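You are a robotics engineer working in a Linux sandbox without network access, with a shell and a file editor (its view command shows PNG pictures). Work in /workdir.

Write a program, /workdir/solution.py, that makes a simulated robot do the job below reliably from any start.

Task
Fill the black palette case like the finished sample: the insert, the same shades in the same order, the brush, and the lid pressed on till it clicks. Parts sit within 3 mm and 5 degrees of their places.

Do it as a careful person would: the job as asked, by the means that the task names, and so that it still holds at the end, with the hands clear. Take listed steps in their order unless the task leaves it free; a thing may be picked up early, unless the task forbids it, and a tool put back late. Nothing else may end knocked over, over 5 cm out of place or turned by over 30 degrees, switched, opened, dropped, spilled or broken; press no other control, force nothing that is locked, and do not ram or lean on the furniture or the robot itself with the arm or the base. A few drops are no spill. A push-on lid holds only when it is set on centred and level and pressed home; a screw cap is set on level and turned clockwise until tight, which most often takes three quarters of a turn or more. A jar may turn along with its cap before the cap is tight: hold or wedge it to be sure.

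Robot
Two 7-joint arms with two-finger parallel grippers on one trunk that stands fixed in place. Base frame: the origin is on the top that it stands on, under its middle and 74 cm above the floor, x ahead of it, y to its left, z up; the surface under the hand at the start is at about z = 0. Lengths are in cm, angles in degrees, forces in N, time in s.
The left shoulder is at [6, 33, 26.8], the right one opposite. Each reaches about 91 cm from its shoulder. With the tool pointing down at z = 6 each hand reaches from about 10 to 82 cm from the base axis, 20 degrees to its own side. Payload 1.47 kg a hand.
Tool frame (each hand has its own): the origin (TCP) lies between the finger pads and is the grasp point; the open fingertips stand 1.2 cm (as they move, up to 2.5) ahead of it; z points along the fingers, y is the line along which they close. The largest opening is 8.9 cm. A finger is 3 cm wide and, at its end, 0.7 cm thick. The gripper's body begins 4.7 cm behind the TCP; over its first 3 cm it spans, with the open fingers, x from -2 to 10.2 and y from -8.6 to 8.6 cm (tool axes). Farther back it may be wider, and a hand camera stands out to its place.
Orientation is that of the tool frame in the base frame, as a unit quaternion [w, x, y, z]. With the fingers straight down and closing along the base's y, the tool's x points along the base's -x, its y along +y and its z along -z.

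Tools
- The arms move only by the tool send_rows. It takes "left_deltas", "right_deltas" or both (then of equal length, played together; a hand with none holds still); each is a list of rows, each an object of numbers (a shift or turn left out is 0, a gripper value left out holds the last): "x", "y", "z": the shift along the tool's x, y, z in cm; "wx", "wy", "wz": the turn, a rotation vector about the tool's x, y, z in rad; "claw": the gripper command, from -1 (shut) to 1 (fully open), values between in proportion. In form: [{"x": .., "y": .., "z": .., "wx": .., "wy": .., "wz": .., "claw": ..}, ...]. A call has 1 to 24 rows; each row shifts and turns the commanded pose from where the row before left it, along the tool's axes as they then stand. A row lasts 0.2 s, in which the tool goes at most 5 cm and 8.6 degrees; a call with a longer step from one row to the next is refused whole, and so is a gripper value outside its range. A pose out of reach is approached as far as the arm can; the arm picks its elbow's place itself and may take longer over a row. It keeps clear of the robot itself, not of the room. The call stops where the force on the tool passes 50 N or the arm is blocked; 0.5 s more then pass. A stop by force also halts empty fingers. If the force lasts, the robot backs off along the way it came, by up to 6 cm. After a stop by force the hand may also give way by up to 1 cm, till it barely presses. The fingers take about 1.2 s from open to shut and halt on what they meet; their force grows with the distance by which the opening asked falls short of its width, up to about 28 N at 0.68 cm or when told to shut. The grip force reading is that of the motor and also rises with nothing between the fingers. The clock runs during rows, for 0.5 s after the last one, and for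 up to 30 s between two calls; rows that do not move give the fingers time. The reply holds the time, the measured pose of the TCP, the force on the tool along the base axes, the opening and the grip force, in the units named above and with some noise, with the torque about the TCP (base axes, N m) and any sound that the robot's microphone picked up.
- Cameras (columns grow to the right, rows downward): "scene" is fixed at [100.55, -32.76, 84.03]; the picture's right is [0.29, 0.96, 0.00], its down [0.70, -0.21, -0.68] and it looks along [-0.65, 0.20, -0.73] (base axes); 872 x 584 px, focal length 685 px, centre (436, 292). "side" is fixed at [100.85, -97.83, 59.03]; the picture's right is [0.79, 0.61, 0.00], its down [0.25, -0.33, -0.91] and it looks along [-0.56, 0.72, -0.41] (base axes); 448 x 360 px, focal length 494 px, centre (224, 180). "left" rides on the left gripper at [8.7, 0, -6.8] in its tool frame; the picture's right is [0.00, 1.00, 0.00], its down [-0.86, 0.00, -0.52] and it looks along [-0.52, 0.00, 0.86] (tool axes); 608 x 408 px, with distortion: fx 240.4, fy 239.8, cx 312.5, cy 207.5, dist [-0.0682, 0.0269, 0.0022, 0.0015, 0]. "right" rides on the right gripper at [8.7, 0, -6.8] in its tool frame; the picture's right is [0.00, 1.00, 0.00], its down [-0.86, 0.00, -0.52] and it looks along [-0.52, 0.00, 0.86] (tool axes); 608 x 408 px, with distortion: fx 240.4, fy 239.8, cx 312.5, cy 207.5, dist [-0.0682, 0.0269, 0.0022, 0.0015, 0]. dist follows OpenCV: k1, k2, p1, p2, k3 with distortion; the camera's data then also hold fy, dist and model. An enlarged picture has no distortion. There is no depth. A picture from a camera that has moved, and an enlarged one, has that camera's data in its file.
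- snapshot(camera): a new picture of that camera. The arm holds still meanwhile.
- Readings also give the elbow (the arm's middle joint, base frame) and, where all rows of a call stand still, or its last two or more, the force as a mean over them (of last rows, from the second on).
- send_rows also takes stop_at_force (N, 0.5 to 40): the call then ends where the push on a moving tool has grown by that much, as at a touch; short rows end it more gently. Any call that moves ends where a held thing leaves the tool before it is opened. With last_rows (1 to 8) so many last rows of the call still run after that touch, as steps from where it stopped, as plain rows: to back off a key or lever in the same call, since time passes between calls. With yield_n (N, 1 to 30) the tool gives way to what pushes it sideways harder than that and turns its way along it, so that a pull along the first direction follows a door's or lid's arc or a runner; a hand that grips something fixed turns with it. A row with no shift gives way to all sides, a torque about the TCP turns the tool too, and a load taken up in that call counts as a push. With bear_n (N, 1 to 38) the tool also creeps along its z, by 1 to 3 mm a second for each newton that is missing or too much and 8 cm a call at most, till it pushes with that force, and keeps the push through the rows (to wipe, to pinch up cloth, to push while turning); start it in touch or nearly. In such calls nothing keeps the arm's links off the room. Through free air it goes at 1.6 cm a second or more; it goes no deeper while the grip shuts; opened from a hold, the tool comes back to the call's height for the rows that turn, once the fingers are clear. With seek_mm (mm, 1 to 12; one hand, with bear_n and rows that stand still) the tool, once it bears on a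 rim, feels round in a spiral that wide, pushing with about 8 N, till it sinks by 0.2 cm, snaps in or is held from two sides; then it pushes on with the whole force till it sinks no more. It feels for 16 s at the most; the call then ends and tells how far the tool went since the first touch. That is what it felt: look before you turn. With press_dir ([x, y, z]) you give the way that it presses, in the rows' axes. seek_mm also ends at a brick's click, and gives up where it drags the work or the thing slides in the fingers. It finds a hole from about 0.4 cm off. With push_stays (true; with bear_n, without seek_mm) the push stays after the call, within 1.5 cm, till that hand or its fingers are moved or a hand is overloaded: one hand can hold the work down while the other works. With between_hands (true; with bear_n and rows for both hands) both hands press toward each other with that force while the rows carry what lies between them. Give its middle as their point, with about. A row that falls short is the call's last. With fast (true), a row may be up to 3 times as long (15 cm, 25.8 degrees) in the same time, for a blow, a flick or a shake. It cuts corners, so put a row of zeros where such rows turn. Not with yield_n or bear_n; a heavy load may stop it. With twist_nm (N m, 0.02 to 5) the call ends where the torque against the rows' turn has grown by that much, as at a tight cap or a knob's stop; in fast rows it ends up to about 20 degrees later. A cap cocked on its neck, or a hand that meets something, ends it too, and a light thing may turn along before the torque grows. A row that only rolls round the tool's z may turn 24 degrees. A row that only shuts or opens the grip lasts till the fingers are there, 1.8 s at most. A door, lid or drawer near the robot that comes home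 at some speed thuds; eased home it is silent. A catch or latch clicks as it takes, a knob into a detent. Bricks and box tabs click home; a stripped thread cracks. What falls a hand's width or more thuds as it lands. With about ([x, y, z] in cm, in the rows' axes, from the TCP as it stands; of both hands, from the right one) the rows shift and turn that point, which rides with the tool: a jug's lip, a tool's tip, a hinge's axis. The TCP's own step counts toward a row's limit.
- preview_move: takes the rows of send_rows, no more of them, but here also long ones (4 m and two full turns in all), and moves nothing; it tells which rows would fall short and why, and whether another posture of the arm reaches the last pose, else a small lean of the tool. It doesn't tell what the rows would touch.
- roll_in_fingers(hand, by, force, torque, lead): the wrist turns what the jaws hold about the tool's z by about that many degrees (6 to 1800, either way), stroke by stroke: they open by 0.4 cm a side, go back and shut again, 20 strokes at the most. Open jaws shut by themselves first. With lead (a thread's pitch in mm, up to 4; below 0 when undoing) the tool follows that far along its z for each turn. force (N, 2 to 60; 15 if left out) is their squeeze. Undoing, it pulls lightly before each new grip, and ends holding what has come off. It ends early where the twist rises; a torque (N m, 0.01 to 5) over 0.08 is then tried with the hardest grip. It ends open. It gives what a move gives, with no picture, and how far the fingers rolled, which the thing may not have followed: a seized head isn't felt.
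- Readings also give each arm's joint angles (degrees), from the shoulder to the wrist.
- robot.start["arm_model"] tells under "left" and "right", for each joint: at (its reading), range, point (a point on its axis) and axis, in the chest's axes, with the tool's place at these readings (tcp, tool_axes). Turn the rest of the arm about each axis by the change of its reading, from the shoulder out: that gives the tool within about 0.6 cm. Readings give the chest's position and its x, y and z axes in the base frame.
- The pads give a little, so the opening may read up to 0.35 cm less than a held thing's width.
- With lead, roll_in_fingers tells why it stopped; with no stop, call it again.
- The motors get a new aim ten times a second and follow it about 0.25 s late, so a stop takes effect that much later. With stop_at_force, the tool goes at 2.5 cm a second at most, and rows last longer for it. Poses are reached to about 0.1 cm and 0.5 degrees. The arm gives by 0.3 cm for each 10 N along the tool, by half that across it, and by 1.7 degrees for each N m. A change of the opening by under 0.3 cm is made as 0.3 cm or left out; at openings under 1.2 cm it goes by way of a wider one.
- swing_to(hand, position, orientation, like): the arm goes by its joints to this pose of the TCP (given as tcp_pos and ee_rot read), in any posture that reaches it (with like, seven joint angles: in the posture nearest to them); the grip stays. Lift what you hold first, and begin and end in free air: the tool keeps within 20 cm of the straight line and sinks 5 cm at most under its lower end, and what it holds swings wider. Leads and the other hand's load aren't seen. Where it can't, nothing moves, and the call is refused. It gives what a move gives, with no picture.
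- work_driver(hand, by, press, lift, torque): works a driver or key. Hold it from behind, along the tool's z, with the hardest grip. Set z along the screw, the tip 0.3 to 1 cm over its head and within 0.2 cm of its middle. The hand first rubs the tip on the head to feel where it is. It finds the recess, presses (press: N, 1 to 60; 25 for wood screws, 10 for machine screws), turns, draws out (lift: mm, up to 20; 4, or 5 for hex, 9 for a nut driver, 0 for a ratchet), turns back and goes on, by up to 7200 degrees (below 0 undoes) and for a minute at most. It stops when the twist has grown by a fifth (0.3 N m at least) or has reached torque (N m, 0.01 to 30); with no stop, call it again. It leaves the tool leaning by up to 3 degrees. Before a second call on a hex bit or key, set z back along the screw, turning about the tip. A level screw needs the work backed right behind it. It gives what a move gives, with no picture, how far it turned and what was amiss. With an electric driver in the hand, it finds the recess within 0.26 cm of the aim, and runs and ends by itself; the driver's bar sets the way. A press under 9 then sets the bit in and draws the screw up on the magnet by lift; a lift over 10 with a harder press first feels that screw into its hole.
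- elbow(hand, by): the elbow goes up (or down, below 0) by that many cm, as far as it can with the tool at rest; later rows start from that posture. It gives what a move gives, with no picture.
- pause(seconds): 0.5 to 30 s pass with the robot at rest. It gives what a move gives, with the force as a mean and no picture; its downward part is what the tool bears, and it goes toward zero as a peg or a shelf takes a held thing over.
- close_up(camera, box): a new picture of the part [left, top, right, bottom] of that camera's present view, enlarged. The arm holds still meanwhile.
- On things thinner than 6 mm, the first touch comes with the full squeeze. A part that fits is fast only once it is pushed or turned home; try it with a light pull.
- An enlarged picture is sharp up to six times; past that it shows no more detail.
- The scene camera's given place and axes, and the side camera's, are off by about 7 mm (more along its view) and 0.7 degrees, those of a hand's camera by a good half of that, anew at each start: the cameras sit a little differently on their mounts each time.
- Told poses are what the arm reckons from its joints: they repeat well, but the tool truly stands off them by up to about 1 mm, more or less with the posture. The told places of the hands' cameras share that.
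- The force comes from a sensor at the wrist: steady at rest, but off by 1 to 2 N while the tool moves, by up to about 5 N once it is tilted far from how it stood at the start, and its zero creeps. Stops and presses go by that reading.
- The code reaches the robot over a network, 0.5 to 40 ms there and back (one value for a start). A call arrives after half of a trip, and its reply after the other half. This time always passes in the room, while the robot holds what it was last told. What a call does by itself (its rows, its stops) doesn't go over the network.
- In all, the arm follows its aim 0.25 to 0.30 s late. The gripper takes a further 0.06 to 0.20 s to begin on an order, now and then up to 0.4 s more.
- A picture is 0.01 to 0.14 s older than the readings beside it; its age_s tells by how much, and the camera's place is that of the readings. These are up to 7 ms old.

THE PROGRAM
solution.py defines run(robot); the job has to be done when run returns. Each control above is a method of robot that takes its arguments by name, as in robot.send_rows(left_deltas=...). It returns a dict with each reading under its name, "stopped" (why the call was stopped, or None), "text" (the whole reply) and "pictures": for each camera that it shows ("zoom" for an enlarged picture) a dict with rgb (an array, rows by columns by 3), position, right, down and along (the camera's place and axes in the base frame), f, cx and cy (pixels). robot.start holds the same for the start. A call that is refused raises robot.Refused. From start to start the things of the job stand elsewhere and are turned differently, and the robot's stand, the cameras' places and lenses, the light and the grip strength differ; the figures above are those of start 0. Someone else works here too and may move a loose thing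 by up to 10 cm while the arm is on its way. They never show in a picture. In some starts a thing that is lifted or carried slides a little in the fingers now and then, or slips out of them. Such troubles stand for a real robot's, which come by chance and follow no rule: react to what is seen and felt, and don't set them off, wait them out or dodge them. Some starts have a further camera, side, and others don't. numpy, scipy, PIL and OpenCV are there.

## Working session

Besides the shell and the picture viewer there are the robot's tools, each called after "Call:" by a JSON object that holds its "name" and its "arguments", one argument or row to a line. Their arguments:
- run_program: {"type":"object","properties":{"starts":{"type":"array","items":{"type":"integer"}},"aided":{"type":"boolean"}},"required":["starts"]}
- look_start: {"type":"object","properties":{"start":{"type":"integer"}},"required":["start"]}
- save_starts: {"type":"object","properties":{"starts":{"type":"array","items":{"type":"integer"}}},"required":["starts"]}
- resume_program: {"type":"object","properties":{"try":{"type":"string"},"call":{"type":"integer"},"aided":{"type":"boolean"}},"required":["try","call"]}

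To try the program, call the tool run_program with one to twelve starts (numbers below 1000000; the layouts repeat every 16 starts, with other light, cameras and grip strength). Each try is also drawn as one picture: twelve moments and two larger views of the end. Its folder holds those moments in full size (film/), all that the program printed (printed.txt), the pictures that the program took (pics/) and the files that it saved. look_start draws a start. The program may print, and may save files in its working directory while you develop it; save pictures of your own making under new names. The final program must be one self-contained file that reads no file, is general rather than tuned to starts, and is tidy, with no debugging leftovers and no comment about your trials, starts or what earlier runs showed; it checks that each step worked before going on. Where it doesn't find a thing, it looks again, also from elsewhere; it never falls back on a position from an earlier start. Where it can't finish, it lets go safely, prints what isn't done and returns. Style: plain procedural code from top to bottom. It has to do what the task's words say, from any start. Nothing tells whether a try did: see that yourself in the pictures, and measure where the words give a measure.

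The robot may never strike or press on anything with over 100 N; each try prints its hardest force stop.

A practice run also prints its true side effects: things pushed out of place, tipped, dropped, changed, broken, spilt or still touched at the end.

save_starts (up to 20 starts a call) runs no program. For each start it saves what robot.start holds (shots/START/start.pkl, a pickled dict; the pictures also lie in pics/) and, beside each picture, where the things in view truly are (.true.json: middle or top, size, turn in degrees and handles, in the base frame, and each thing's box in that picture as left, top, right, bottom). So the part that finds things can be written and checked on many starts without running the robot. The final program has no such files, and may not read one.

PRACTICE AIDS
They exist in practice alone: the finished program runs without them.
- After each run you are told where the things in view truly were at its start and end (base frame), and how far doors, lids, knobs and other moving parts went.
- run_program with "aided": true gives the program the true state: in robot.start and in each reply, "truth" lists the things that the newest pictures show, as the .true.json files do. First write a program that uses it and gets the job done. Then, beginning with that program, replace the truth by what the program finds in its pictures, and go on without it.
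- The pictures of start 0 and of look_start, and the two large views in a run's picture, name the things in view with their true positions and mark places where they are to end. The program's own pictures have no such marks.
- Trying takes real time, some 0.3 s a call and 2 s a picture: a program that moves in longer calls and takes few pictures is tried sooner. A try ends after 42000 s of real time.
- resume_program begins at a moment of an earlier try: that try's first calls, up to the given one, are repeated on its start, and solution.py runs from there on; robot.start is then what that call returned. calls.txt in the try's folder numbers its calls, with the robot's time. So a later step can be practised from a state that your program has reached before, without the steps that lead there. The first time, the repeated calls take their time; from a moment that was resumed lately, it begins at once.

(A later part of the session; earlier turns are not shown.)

Call:
{"name": "run_program", "arguments": {
  "starts": [75,76,77,78,79,81,82,83,84,85,86,87]
}}

```text
start 75: the program ran to its end; ended at 728 s after 707 calls; force stops 0; side effects: none; picture: runs/033_start75/film.png
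truly, at the start (base frame, cm): palette insert middle [25.0, 0.9, 1.5], turned 135.0 degrees; pink eyeshadow middle [52.6, -37.2, 2.3], turned 135.0 degrees; cream eyeshadow middle [44.4, -29.1, 2.3], turned 135.0 degrees; purple eyeshadow middle [62.4, -27.3, 2.3], turned 135.0 degrees; orange eyeshadow middle [54.3, -19.2, 2.3], turned 135.0 degrees; brown eyeshadow middle [53.5, -28.3, 2.3], turned 135.0 degrees; eye brush middle [30.6, 6.6, 2.1], turned 135.0 degrees; palette lid middle [18.2, -5.8, 1.4], turned 135.0 degrees; blue eyeshadow middle [48.5, -33.2, 2.3], turned 135.0 degrees; green eyeshadow middle [49.4, -24.2, 2.3], turned 135.0 degrees; palette kit board middle [38.4, -15.3, 1.1], turned 135.0 degrees; palette case middle [37.7, -16.0, 1.5], turned 135.0 degrees; finished sample middle [30.1, -23.6, 3.9], turned 135.0 degrees
truly, at the end (base frame, cm): palette insert middle [37.7, -15.9, 1.9], turned 135.0 degrees; pink eyeshadow middle [41.6, -20.8, 2.2], turned 135.0 degrees; cream eyeshadow middle [39.4, -18.7, 2.2], turned 136.0 degrees; purple eyeshadow middle [37.1, -16.5, 2.2], turned 135.0 degrees; orange eyeshadow middle [34.9, -14.3, 2.2], turned 137.0 degrees; brown eyeshadow middle [32.8, -12.1, 2.2], turned -46.0 degrees; eye brush middle [38.7, -14.7, 2.3], turned 135.0 degrees; palette lid middle [37.7, -16.0, 2.5], turned -45.0 degrees; palette case middle [37.7, -16.0, 1.5], turned 135.0 degrees; finished sample middle [30.2, -23.6, 3.9], turned 135.0 degrees; palette kit board middle [38.4, -15.3, 1.1], turned 135.0 degrees; green eyeshadow middle [49.4, -24.1, 2.3], turned 135.0 degrees; blue eyeshadow middle [48.5, -33.2, 2.3], turned 135.0 degrees
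Done: the case is filled like the sample and its lid has clicked shut.

start 76: the program ran to its end; ended at 720 s after 705 calls; force stops 0; side effects: none; picture: runs/033_start76/film.png
truly, at the start (base frame, cm): palette insert middle [32.0, -6.1, 1.5], turned 135.0 degrees; pink eyeshadow middle [59.6, -44.3, 2.3], turned 135.0 degrees; cream eyeshadow middle [51.5, -36.2, 2.3], turned 135.0 degrees; purple eyeshadow middle [69.5, -34.4, 2.3], turned 135.0 degrees; orange eyeshadow middle [61.4, -26.3, 2.3], turned 135.0 degrees; brown eyeshadow middle [60.5, -35.3, 2.3], turned 135.0 degrees; eye brush middle [37.7, -0.5, 2.1], turned 135.0 degrees; palette lid middle [25.3, -12.9, 1.4], turned 135.0 degrees; palette case middle [44.8, -23.1, 1.5], turned 135.0 degrees; palette kit board middle [45.5, -22.4, 1.1], turned 135.0 degrees; finished sample middle [37.2, -30.7, 3.9], turned 135.0 degrees; green eyeshadow middle [56.4, -31.2, 2.3], turned 135.0 degrees
truly, at the end (base frame, cm): palette insert middle [44.8, -23.1, 1.8], turned 135.0 degrees; pink eyeshadow middle [48.7, -28.1, 2.2], turned 135.0 degrees; cream eyeshadow middle [46.5, -25.9, 2.2], turned 135.0 degrees; purple eyeshadow middle [44.2, -23.7, 2.2], turned 136.0 degrees; orange eyeshadow middle [42.1, -21.4, 2.2], turned 135.0 degrees; brown eyeshadow middle [39.9, -19.3, 2.2], turned 135.0 degrees; eye brush middle [46.0, -21.9, 2.3], turned 135.0 degrees; palette lid middle [44.8, -23.1, 2.5], turned -45.0 degrees; palette case middle [44.8, -23.1, 1.5], turned 135.0 degrees; finished sample middle [37.2, -30.7, 3.9], turned 135.0 degrees; palette kit board middle [45.5, -22.4, 1.1], turned 135.0 degrees; green eyeshadow middle [56.5, -31.2, 2.3], turned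 135.0 degrees; blue eyeshadow middle [55.6, -40.3, 2.3], turned 135.0 degrees
Done: the case is filled like the sample and its lid has clicked shut.

start 77: the program ran to its end; ended at 732 s after 697 calls; force stops 0; side effects: none; picture: runs/033_start77/film.png
truly, at the start (base frame, cm): palette insert middle [25.0, 0.9, 1.5], turned 135.0 degrees; pink eyeshadow middle [52.6, -37.2, 2.3], turned 135.0 degrees; cream eyeshadow middle [44.4, -29.1, 2.3], turned 135.0 degrees; purple eyeshadow middle [62.4, -27.3, 2.3], turned 135.0 degrees; orange eyeshadow middle [54.3, -19.2, 2.3], turned 135.0 degrees; brown eyeshadow middle [53.5, -28.3, 2.3], turned 135.0 degrees; eye brush middle [30.6, 6.6, 2.1], turned 135.0 degrees; palette lid middle [18.2, -5.8, 1.4], turned 135.0 degrees; blue eyeshadow middle [48.5, -33.2, 2.3], turned 135.0 degrees; green eyeshadow middle [49.4, -24.2, 2.3], turned 135.0 degrees; palette kit board middle [38.4, -15.3, 1.1], turned 135.0 degrees; palette case middle [37.7, -16.0, 1.5], turned 135.0 degrees; finished sample middle [30.1, -23.6, 3.9], turned 135.0 degrees
truly, at the end (base frame, cm): palette insert middle [37.7, -15.9, 1.8], turned 135.0 degrees; pink eyeshadow middle [41.5, -20.8, 2.2], turned 135.0 degrees; cream eyeshadow middle [39.4, -18.6, 2.2], turned 135.0 degrees; purple eyeshadow middle [37.2, -16.4, 2.2], turned 135.0 degrees; orange eyeshadow middle [35.0, -14.2, 2.2], turned 135.0 degrees; brown eyeshadow middle [32.8, -12.1, 2.2], turned -54.0 degrees; eye brush middle [38.8, -14.8, 2.3], turned 135.0 degrees; palette lid middle [37.7, -15.9, 2.5], turned -45.0 degrees; palette case middle [37.7, -15.9, 1.5], turned 135.0 degrees; finished sample middle [30.2, -23.6,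 3.9], turned 135.0 degrees; palette kit board middle [38.4, -15.3, 1.1], turned 135.0 degrees; green eyeshadow middle [49.4, -24.1, 2.3], turned 135.0 degrees; blue eyeshadow middle [48.5, -33.2, 2.3], turned 135.0 degrees
Done: the case is filled like the sample and its lid has clicked shut.

start 78: the program ran to its end; ended at 726 s after 707 calls; force stops 0; side effects: none; picture: runs/033_start78/film.png
truly, at the start (base frame, cm): palette insert middle [32.0, -6.1, 1.5], turned 135.0 degrees; pink eyeshadow middle [59.6, -44.3, 2.3], turned 135.0 degrees; cream eyeshadow middle [51.5, -36.2, 2.3], turned 135.0 degrees; purple eyeshadow middle [69.5, -34.4, 2.3], turned 135.0 degrees; orange eyeshadow middle [61.4, -26.3, 2.3], turned 135.0 degrees; brown eyeshadow middle [60.5, -35.3, 2.3], turned 135.0 degrees; eye brush middle [37.7, -0.5, 2.1], turned 135.0 degrees; palette lid middle [25.3, -12.9, 1.4], turned 135.0 degrees; blue eyeshadow middle [55.6, -40.3, 2.3], turned 135.0 degrees; palette case middle [44.8, -23.1, 1.5], turned 135.0 degrees; palette kit board middle [45.5, -22.4, 1.1], turned 135.0 degrees; finished sample middle [37.2, -30.7, 3.9], turned 135.0 degrees; green eyeshadow middle [56.4, -31.2, 2.3], turned 135.0 degrees
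truly, at the end (base frame, cm): palette insert middle [44.9, -23.1, 1.9], turned 135.0 degrees; pink eyeshadow middle [48.7, -28.0, 2.2], turned 133.0 degrees; cream eyeshadow middle [46.6, -25.9, 2.2], turned 135.0 degrees; purple eyeshadow middle [44.4, -23.8, 2.2], turned 135.0 degrees; orange eyeshadow middle [42.2, -21.5, 2.2], turned 135.0 degrees; brown eyeshadow middle [40.0, -19.4, 2.2], turned 135.0 degrees; eye brush middle [46.0, -22.0, 2.3], turned 135.0 degrees; palette lid middle [44.9, -23.1, 2.5], turned -45.0 degrees; palette case middle [44.9, -23.1, 1.5], turned 135.0 degrees; finished sample middle [37.2, -30.7, 3.9], turned 135.0 degrees; palette kit board middle [45.5, -22.4, 1.1], turned 135.0 degrees; green eyeshadow middle [56.5, -31.2, 2.3], turned 135.0 degrees; blue eyeshadow middle [55.6, -40.3, 2.3], turned 135.0 degrees
Done: the case is filled like the sample and its lid has clicked shut.

start 79: the simulator could not run this start; take another

start 81: the program ran to its end; ended at 850 s after 794 calls; force stops 0; side effects: none; picture: runs/033_start81/film.png
truly, at the start (base frame, cm): palette insert middle [28.5, -2.6, 1.5], turned 135.0 degrees; pink eyeshadow middle [56.1, -40.8, 2.3], turned 135.0 degrees; cream eyeshadow middle [48.0, -32.6, 2.3], turned 135.0 degrees; purple eyeshadow middle [66.0, -30.9, 2.3], turned 135.0 degrees; orange eyeshadow middle [57.9, -22.7, 2.3], turned 135.0 degrees; brown eyeshadow middle [57.0, -31.8, 2.3], turned 135.0 degrees; eye brush middle [34.2, 3.1, 2.1], turned 135.0 degrees; palette lid middle [23.8, -17.5, 1.4], turned 46.0 degrees; blue eyeshadow middle [52.1, -36.7, 2.3], turned 135.0 degrees; green eyeshadow middle [52.9, -27.7, 2.3], turned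 135.0 degrees; finished sample middle [33.7, -27.1, 3.9], turned 135.0 degrees; palette case middle [41.2, -19.6, 1.5], turned 135.0 degrees; palette kit board middle [41.9, -18.9, 1.1], turned 135.0 degrees
truly, at the end (base frame, cm): palette insert middle [41.3, -19.5, 1.9], turned 135.0 degrees; pink eyeshadow middle [45.2, -24.5, 2.2], turned 135.0 degrees; cream eyeshadow middle [43.0, -22.3, 2.2], turned 136.0 degrees; purple eyeshadow middle [40.8, -20.1, 2.2], turned 136.0 degrees; orange eyeshadow middle [38.6, -17.9, 2.2], turned 146.0 degrees; brown eyeshadow middle [36.4, -15.7, 2.2], turned 136.0 degrees; eye brush middle [42.5, -18.4, 2.3], turned 135.0 degrees; palette lid middle [41.3, -19.5, 2.5], turned -45.0 degrees; palette case middle [41.3, -19.5, 1.5], turned 135.0 degrees; finished sample middle [33.7, -27.1, 3.9], turned 135.0 degrees; palette kit board middle [42.0, -18.8, 1.1], turned 135.0 degrees; green eyeshadow middle [52.9, -27.7, 2.3], turned 135.0 degrees; blue eyeshadow middle [52.1, -36.7, 2.3], turned 135.0 degrees
Done: the case is filled like the sample and its lid has clicked shut.

start 82: the program ran to its end; ended at 725 s after 702 calls; force stops 0; side effects: none; picture: runs/033_start82/film.png
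truly, at the start (base frame, cm): palette insert middle [25.0, 0.9, 1.5], turned 135.0 degrees; pink eyeshadow middle [52.6, -37.2, 2.3], turned 135.0 degrees; cream eyeshadow middle [44.4, -29.1, 2.3], turned 135.0 degrees; purple eyeshadow middle [62.4, -27.3, 2.3], turned 135.0 degrees; orange eyeshadow middle [54.3, -19.2, 2.3], turned 135.0 degrees; brown eyeshadow middle [53.5, -28.3, 2.3], turned 135.0 degrees; eye brush middle [30.6, 6.6, 2.1], turned 135.0 degrees; palette lid middle [15.7, -6.5, 1.4], turned -42.0 degrees; blue eyeshadow middle [48.5, -33.2, 2.3], turned 135.0 degrees; finished sample middle [30.1, -23.6, 3.9], turned 135.0 degrees; green eyeshadow middle [49.4, -24.2, 2.3], turned 135.0 degrees; palette case middle [37.7, -16.0, 1.5], turned 135.0 degrees; palette kit board middle [38.4, -15.3, 1.1], turned 135.0 degrees
truly, at the end (base frame, cm): palette insert middle [37.8, -15.9, 1.8], turned 135.0 degrees; pink eyeshadow middle [41.6, -20.8, 2.2], turned 135.0 degrees; cream eyeshadow middle [39.4, -18.6, 2.2], turned 134.0 degrees; purple eyeshadow middle [37.2, -16.4, 2.2], turned 134.0 degrees; orange eyeshadow middle [35.0, -14.2, 2.2], turned 134.0 degrees; brown eyeshadow middle [32.8, -12.0, 2.2], turned -45.0 degrees; eye brush middle [38.9, -14.8, 2.3], turned 135.0 degrees; palette lid middle [37.7, -15.9, 2.5], turned 135.0 degrees; palette case middle [37.7, -15.9, 1.5], turned 135.0 degrees; finished sample middle [30.1, -23.6, 3.9], turned 135.0 degrees; palette kit board middle [38.4, -15.3, 1.1], turned 135.0 degrees; green eyeshadow middle [49.4, -24.2, 2.3], turned 135.0 degrees; blue eyeshadow middle [48.5, -33.2, 2.3], turned 135.0 degrees
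Done: the case is filled like the sample and its lid has clicked shut.

start 83: the program ran to its end; ended at 738 s after 704 calls; force stops 0; side effects: none; picture: runs/033_start83/film.png
truly, at the start (base frame, cm): palette insert middle [25.0, 0.9, 1.5], turned 135.0 degrees; pink eyeshadow middle [52.6, -37.2, 2.3], turned 135.0 degrees; cream eyeshadow middle [44.4, -29.1, 2.3], turned 135.0 degrees; purple eyeshadow middle [62.4, -27.3, 2.3], turned 135.0 degrees; orange eyeshadow middle [54.3, -19.2, 2.3], turned 135.0 degrees; brown eyeshadow middle [53.5, -28.3, 2.3], turned 135.0 degrees; eye brush middle [30.6, 6.6, 2.1], turned 135.0 degrees; palette lid middle [15.6, -9.6, 1.4], turned 65.0 degrees; blue eyeshadow middle [48.5, -33.2, 2.3], turned 135.0 degrees; green eyeshadow middle [49.4, -24.2, 2.3], turned 135.0 degrees; finished sample middle [30.1, -23.6, 3.9], turned 135.0 degrees; palette case middle [37.7, -16.0, 1.5], turned 135.0 degrees; palette kit board middle [38.4, -15.3, 1.1], turned 135.0 degrees
truly, at the end (base frame, cm): palette insert middle [37.7, -15.9, 1.9], turned 135.0 degrees; pink eyeshadow middle [41.5, -20.9, 2.2], turned 135.0 degrees; cream eyeshadow middle [39.3, -18.7, 2.2], turned 134.0 degrees; purple eyeshadow middle [37.2, -16.5, 2.2], turned 134.0 degrees; orange eyeshadow middle [35.0, -14.3, 2.2], turned 134.0 degrees; brown eyeshadow middle [32.8, -12.1, 2.2], turned -45.0 degrees; eye brush middle [38.9, -14.8, 2.3], turned 136.0 degrees; palette lid middle [37.7, -16.0, 2.5], turned -45.0 degrees; palette case middle [37.7, -16.0, 1.5], turned 135.0 degrees; finished sample middle [30.2, -23.6, 3.9], turned 135.0 degrees; palette kit board middle [38.4, -15.3, 1.1], turned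 135.0 degrees; green eyeshadow middle [49.4, -24.1, 2.3], turned 135.0 degrees; blue eyeshadow middle [48.5, -33.2, 2.3], turned 135.0 degrees
Done: the case is filled like the sample and its lid has clicked shut.

start 84: the simulator could not run this start; take another

start 85: the program ran to its end; ended at 733 s after 700 calls; force stops 0; side effects: none; picture: runs/033_start85/film.png
truly, at the start (base frame, cm): palette insert middle [20.9, 4.3, 1.5], turned -75.0 degrees; pink eyeshadow middle [52.6, -37.2, 2.3], turned 135.0 degrees; cream eyeshadow middle [44.4, -29.1, 2.3], turned 135.0 degrees; purple eyeshadow middle [62.4, -27.3, 2.3], turned 135.0 degrees; orange eyeshadow middle [54.3, -19.2, 2.3], turned 135.0 degrees; brown eyeshadow middle [53.5, -28.3, 2.3], turned 135.0 degrees; eye brush middle [30.6, 6.6, 2.1], turned 135.0 degrees; palette lid middle [10.4, -8.6, 1.4], turned -127.0 degrees; blue eyeshadow middle [48.5, -33.2, 2.3], turned 135.0 degrees; green eyeshadow middle [49.4, -24.2, 2.3], turned 135.0 degrees; palette case middle [37.7, -16.0, 1.5], turned 135.0 degrees; palette kit board middle [38.4, -15.3, 1.1], turned 135.0 degrees; finished sample middle [30.1, -23.6, 3.9], turned 135.0 degrees
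truly, at the end (base frame, cm): palette insert middle [37.8, -16.1, 1.8], turned 135.0 degrees; pink eyeshadow middle [41.7, -21.0, 2.2], turned 136.0 degrees; cream eyeshadow middle [39.5, -18.8, 2.2], turned 135.0 degrees; purple eyeshadow middle [37.3, -16.6, 2.2], turned 134.0 degrees; orange eyeshadow middle [35.1, -14.5, 2.2], turned 136.0 degrees; brown eyeshadow middle [32.9, -12.3, 2.2], turned -47.0 degrees; eye brush middle [39.0, -14.9, 2.3], turned 135.0 degrees; palette lid middle [37.8, -16.1, 2.5], turned 135.0 degrees; palette case middle [37.8, -16.1, 1.5], turned 135.0 degrees; finished sample middle [30.2, -23.6, 3.9], turned 135.0 degrees; palette kit board middle [38.4, -15.3, 1.1], turned 135.0 degrees; green eyeshadow middle [49.4, -24.2, 2.3], turned 135.0 degrees; blue eyeshadow middle [48.5, -33.2, 2.3], turned 135.0 degrees
Done: the case is filled like the sample and its lid has clicked shut.

start 86: the program ran to its end; ended at 704 s after 702 calls; force stops 0; side effects: none; picture: runs/033_start86/film.png
truly, at the start (base frame, cm): palette insert middle [23.5, 1.3, 1.5], turned 131.0 degrees; pink eyeshadow middle [52.6, -37.2, 2.3], turned 135.0 degrees; cream eyeshadow middle [44.4, -29.1, 2.3], turned 135.0 degrees; purple eyeshadow middle [62.4, -27.3, 2.3], turned 135.0 degrees; orange eyeshadow middle [54.3, -19.2, 2.3], turned 135.0 degrees; brown eyeshadow middle [53.5, -28.3, 2.3], turned 135.0 degrees; eye brush middle [30.6, 6.6, 2.1], turned 135.0 degrees; palette lid middle [9.6, -10.1, 1.4], turned 57.0 degrees; finished sample middle [30.1, -23.6, 3.9], turned 135.0 degrees; green eyeshadow middle [49.4, -24.2, 2.3], turned 135.0 degrees; blue eyeshadow middle [48.5, -33.2, 2.3], turned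 135.0 degrees; palette case middle [37.7, -16.0, 1.5], turned 135.0 degrees; palette kit board middle [38.4, -15.3, 1.1], turned 135.0 degrees
truly, at the end (base frame, cm): palette insert middle [37.7, -16.0, 1.8], turned 135.0 degrees; pink eyeshadow middle [41.5, -20.9, 2.2], turned 135.0 degrees; cream eyeshadow middle [39.4, -18.7, 2.2], turned 135.0 degrees; purple eyeshadow middle [37.1, -16.6, 2.2], turned 135.0 degrees; orange eyeshadow middle [35.0, -14.3, 2.2], turned 135.0 degrees; brown eyeshadow middle [32.8, -12.2, 2.2], turned -45.0 degrees; eye brush middle [38.9, -14.9, 2.3], turned 135.0 degrees; palette lid middle [37.7, -16.0, 2.5], turned -45.0 degrees; palette case middle [37.7, -16.0, 1.5], turned 135.0 degrees; finished sample middle [30.1, -23.6, 3.9], turned 135.0 degrees; palette kit board middle [38.4, -15.3, 1.1], turned 135.0 degrees; green eyeshadow middle [49.4, -24.2, 2.3], turned 135.0 degrees; blue eyeshadow middle [48.5, -33.2, 2.3], turned 135.0 degrees
Done: the case is filled like the sample and its lid has clicked shut.

start 87: the program ran to its end; ended at 770 s after 740 calls; force stops 0; side effects: none; picture: runs/033_start87/film.png
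truly, at the start (base frame, cm): palette insert middle [24.0, 5.5, 1.5], turned -41.0 degrees; pink eyeshadow middle [52.6, -37.2, 2.3], turned 135.0 degrees; cream eyeshadow middle [44.4, -29.1, 2.3], turned 135.0 degrees; purple eyeshadow middle [62.4, -27.3, 2.3], turned 135.0 degrees; orange eyeshadow middle [54.3, -19.2, 2.3], turned 135.0 degrees; brown eyeshadow middle [53.5, -28.3, 2.3], turned 135.0 degrees; eye brush middle [30.6, 6.6, 2.1], turned 135.0 degrees; palette lid middle [18.2, -5.8, 1.4], turned 135.0 degrees; blue eyeshadow middle [48.5, -33.2, 2.3], turned 135.0 degrees; green eyeshadow middle [49.4, -24.2, 2.3], turned 135.0 degrees; palette case middle [37.7, -16.0, 1.5], turned 135.0 degrees; palette kit board middle [38.4, -15.3, 1.1], turned 135.0 degrees; finished sample middle [30.1, -23.6, 3.9], turned 135.0 degrees
truly, at the end (base frame, cm): palette insert middle [37.8, -16.0, 1.9], turned 135.0 degrees; pink eyeshadow middle [41.7, -21.0, 2.2], turned 134.0 degrees; cream eyeshadow middle [39.4, -18.8, 2.2], turned 135.0 degrees; purple eyeshadow middle [37.2, -16.6, 2.2], turned 135.0 degrees; orange eyeshadow middle [35.1, -14.4, 2.2], turned 135.0 degrees; brown eyeshadow middle [32.9, -12.2, 2.2], turned -45.0 degrees; eye brush middle [38.8, -14.8, 2.3], turned 135.0 degrees; palette lid middle [37.8, -16.1, 2.5], turned -45.0 degrees; palette case middle [37.8, -16.1, 1.5], turned 135.0 degrees; finished sample middle [30.1, -23.6, 3.9], turned 135.0 degrees; palette kit board middle [38.4, -15.3, 1.1], turned 135.0 degrees; green eyeshadow middle [49.4, -24.2, 2.3], turned 135.0 degrees; blue eyeshadow middle [48.5, -33.2, 2.3], turned 135.0 degrees
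Done: the case is filled like the sample and its lid has clicked shut.
```

```bash
cd /workdir; ls -d runs/033*; ls runs/033_start79 runs/033_start84 2>&1 | head; for r in 79 84; do [ -f runs/033_start$r/log.txt ] && tail -3 runs/033_start$r/log.txt | cut -c1-200; done; python3 dev/audit.py '033_*' | cut -c1-420; grep -h '^< locate lid.*off seat' runs/033*81/log.txt | cut -c1-100
```

```text
runs/033_start75
runs/033_start76
runs/033_start77
runs/033_start78
runs/033_start79
runs/033_start81
runs/033_start82
runs/033_start83
runs/033_start84
runs/033_start85
runs/033_start86
runs/033_start87
runs/033_start79:
log.txt
pics
printed.txt
solution.py

runs/033_start84:
log.txt
pics
printed.txt
> pick_up lid 
  open 7.20 -> 7.25 0.1 F [-0.5, 0.0, 0.5] (27.48 -12.04 8.04 y136.3 t0.1)
  t657 send (25.21 -12.82 5.88 y135.1 t0.0)  err [0.   0.18 0.  ] [-0.26 -0.02  0.09] F [-0.4, -0.5, 0.2] w 7.25 
  t638 send (36.00 -17.03 10.50 y-45.3 t0.0)  err [ 0.07 -0.06 -0.01] [-0.    0.   -0.15] F [0.0, 0.5, -0.1] w 8.87 
  t642 send (13.26 -11.64 10.50 y90.0 t0.0)  err [-0.07  0.1   0.03] [0.16 0.   0.  ] F [0.1, 0.4, 0.2] w 8.87 
  t643 send (13.26 -11.64 7.30 y90.0 t0.0)  err [-0.01  0.05  0.04] [-0.08  0.08 -0.08] F [-0.1, 0.4, 0.4] w 8.87 
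033_start75 | pans max xy 0.12 z 0.06 t 0.2 | relF 1.3 0.6 0.1 0.2 0.4 0.1 0.4 0.5 | lid 0.75 | 
033_start76 | pans max xy 0.10 z 0.05 t 0.3 | relF 0.2 0.7 0.3 -0.2 -0.2 -0.1 0.1 0.5 |  | unreach plan; locate lid: 6 fits
033_start77 | pans max xy 0.17 z 0.08 t 0.3 | relF 0.1 0.1 0.0 0.3 0.1 0.3 0.1 -0.3 |  | locate insert: 6 fits; locate lid: 7 fits
033_start78 | pans max xy 0.11 z 0.10 t 0.2 | relF 0.5 0.7 0.6 0.9 0.9 0.1 0.2 1.0 |  | locate lid: 7 fits; locate lid: 5 fits
033_start79 | pans max xy 0.12 z 0.06 t 0.3 | relF 1.2 0.6 0.5 0.6 0.5 0.7 1.2 |  | unreach plan
033_start81 | pans max xy 0.07 z 0.05 t 0.2 | relF -0.3 0.0 0.1 -0.2 -0.2 0.0 -0.1 0.3 0.2 | lid 0.74 | locate insert: 6 fits; locate lid: 6 fits; SLIP in set_in lid; set_in lid False  t671; locate lid: 5 fits; locate lid: 5 fits
033_start82 | pans max xy 0.06 z 0.09 t 1.5 | relF 0.6 0.4 0.7 0.6 0.8 0.8 0.2 0.3 | lid 0.78 | 
033_start83 | pans max xy 0.08 z 0.09 t 0.5 | relF 2.5 0.3 0.2 0.3 0.2 0.1 -0.1 -0.6 |  | locate insert: 6 fits
033_start84 | pans max xy 0.06 z 0.05 t 0.4 | relF 0.6 0.4 0.5 0.3 0.5 0.2 1.0 |  | 
033_start85 | pans max xy 0.19 z 0.12 t 0.2 | relF 1.0 0.6 0.9 0.7 0.3 0.5 0.3 1.1 | shade 2 0.68 | 
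033_start86 | pans max xy 0.11 z 0.11 t 0.4 | relF 5.8 0.6 1.0 1.4 1.0 0.6 1.1 1.2 | lid 0.75 | 
033_start87 | pans max xy 0.11 z 0.07 t 0.2 | relF -0.2 0.4 0.2 0.3 0.1 0.4 -0.4 0.2 |  | SLIP in set_in lid; set_in lid False  t664; locate lid: 5 fits; locate lid: 5 fits
< locate lid  (41.45 -19.68 2.64 y135.2 t0.8) off seat (-0.20 -0.10 0.39 y0.3 t0.8) t763
< locate lid  (41.41 -19.65 2.67 y135.3 t0.4) off seat (0.01 0.05 0.42 y0.4 t0.4) t825
```

```bash
cd /workdir && free -g | head -2; for f in runs/0{29,32,33}*/log.txt; do awk -v n=$f '/^> locate shade 2/{c++} c==1&&/fit#.* pan /{s=s" "$NF} /^< locate shade 2/{if(c==1){print s, substr(n,6,11), $8; c++}}' $f; done | sort -k2 | head -8;  awk '/^> locate shade 2/{f=1} f{print} /^< locate shade 2/{exit}' runs/033_start85/log.txt | grep -v send | cut -c1-140
```

```text
               total        used        free      shared  buff/cache   available
Mem:               3           0           3           0           0           3
 q0.91 q0.68 033_start85 y0.1
 q0.79 q0.79 q0.19 q0.79 q0.77 q0.92 029_start23 y-0.0
 q0.98 q0.82 029_start41 y0.0
 q0.93 q0.82 032_start75 y0.1
 q0.93 q0.84 032_start66 y0.0
 q0.93 q0.85 033_start75 y0.0
 q1.00 q0.93 033_start81 y0.0
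 q0.93 q0.94 033_start76 y0.0
> locate shade 2
  open 8.88 -> 8.85 0.1 F [0.2, -0.6, 0.3] (35.18 -16.97 8.78 y-45.0 t0.1)
    fit#33 pan [39] from (44.18 -29.13 2.48 y0.0 t0.0) -> (44.34 -29.08 2.54 y0.1 t3.6) q0.91
    shade [254. 250. 213.] [250. 218. 176.] 0.04 True
    fit#34 pan [39, 40] from (44.34 -29.08 2.54 y0.1 t3.6) -> (44.28 -29.06 2.44 y0.1 t5.1) q0.68
< locate shade 2  (44.28 -29.06 2.44 y0.1 t5.1) t294
```

```bash
cd /workdir && ls && ls dev && awk 'length>120' dev/p[1-6]_*.py | head; wc -l dev/p[1-6]_*.py; cat dev/build.sh; df -h /workdir | tail -1; free -m
```

```text
dev
dev_bak_020
dev_bak_021
dev_bak_025
dev_bak_030
pics
runs
shots
solution.py
start0
tmp
audit.py
base.py
build.sh
chaos.py
debug.py
ed.py
ex1.py
ex2.py
ex3.py
ex4.py
ex5.py
ex6.py
ex7.py
meas.py
multi.py
off.py
off1.py
off2.py
p1_head.py
p2_move.py
p3_see.py
p4_find.py
p5_look.py
p6_work.py
pics.py
refit.py
sum.sh
  136 dev/p1_head.py
  193 dev/p2_move.py
  226 dev/p3_see.py
  152 dev/p4_find.py
  261 dev/p5_look.py
  327 dev/p6_work.py
 1295 total
#!/bin/sh
cd /workdir; cat dev/p1_head.py dev/p2_move.py dev/p3_see.py dev/p4_find.py dev/p5_look.py dev/p6_work.py "$@" > solution.py; python3 -m py_compile solution.py && rm -rf __pycache__
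/dev/vda        252G  7.3G   74G   9% /
               total        used        free      shared  buff/cache   available
Mem:            3984         372        3294          13         554        3612
Swap:              0           0           0
```

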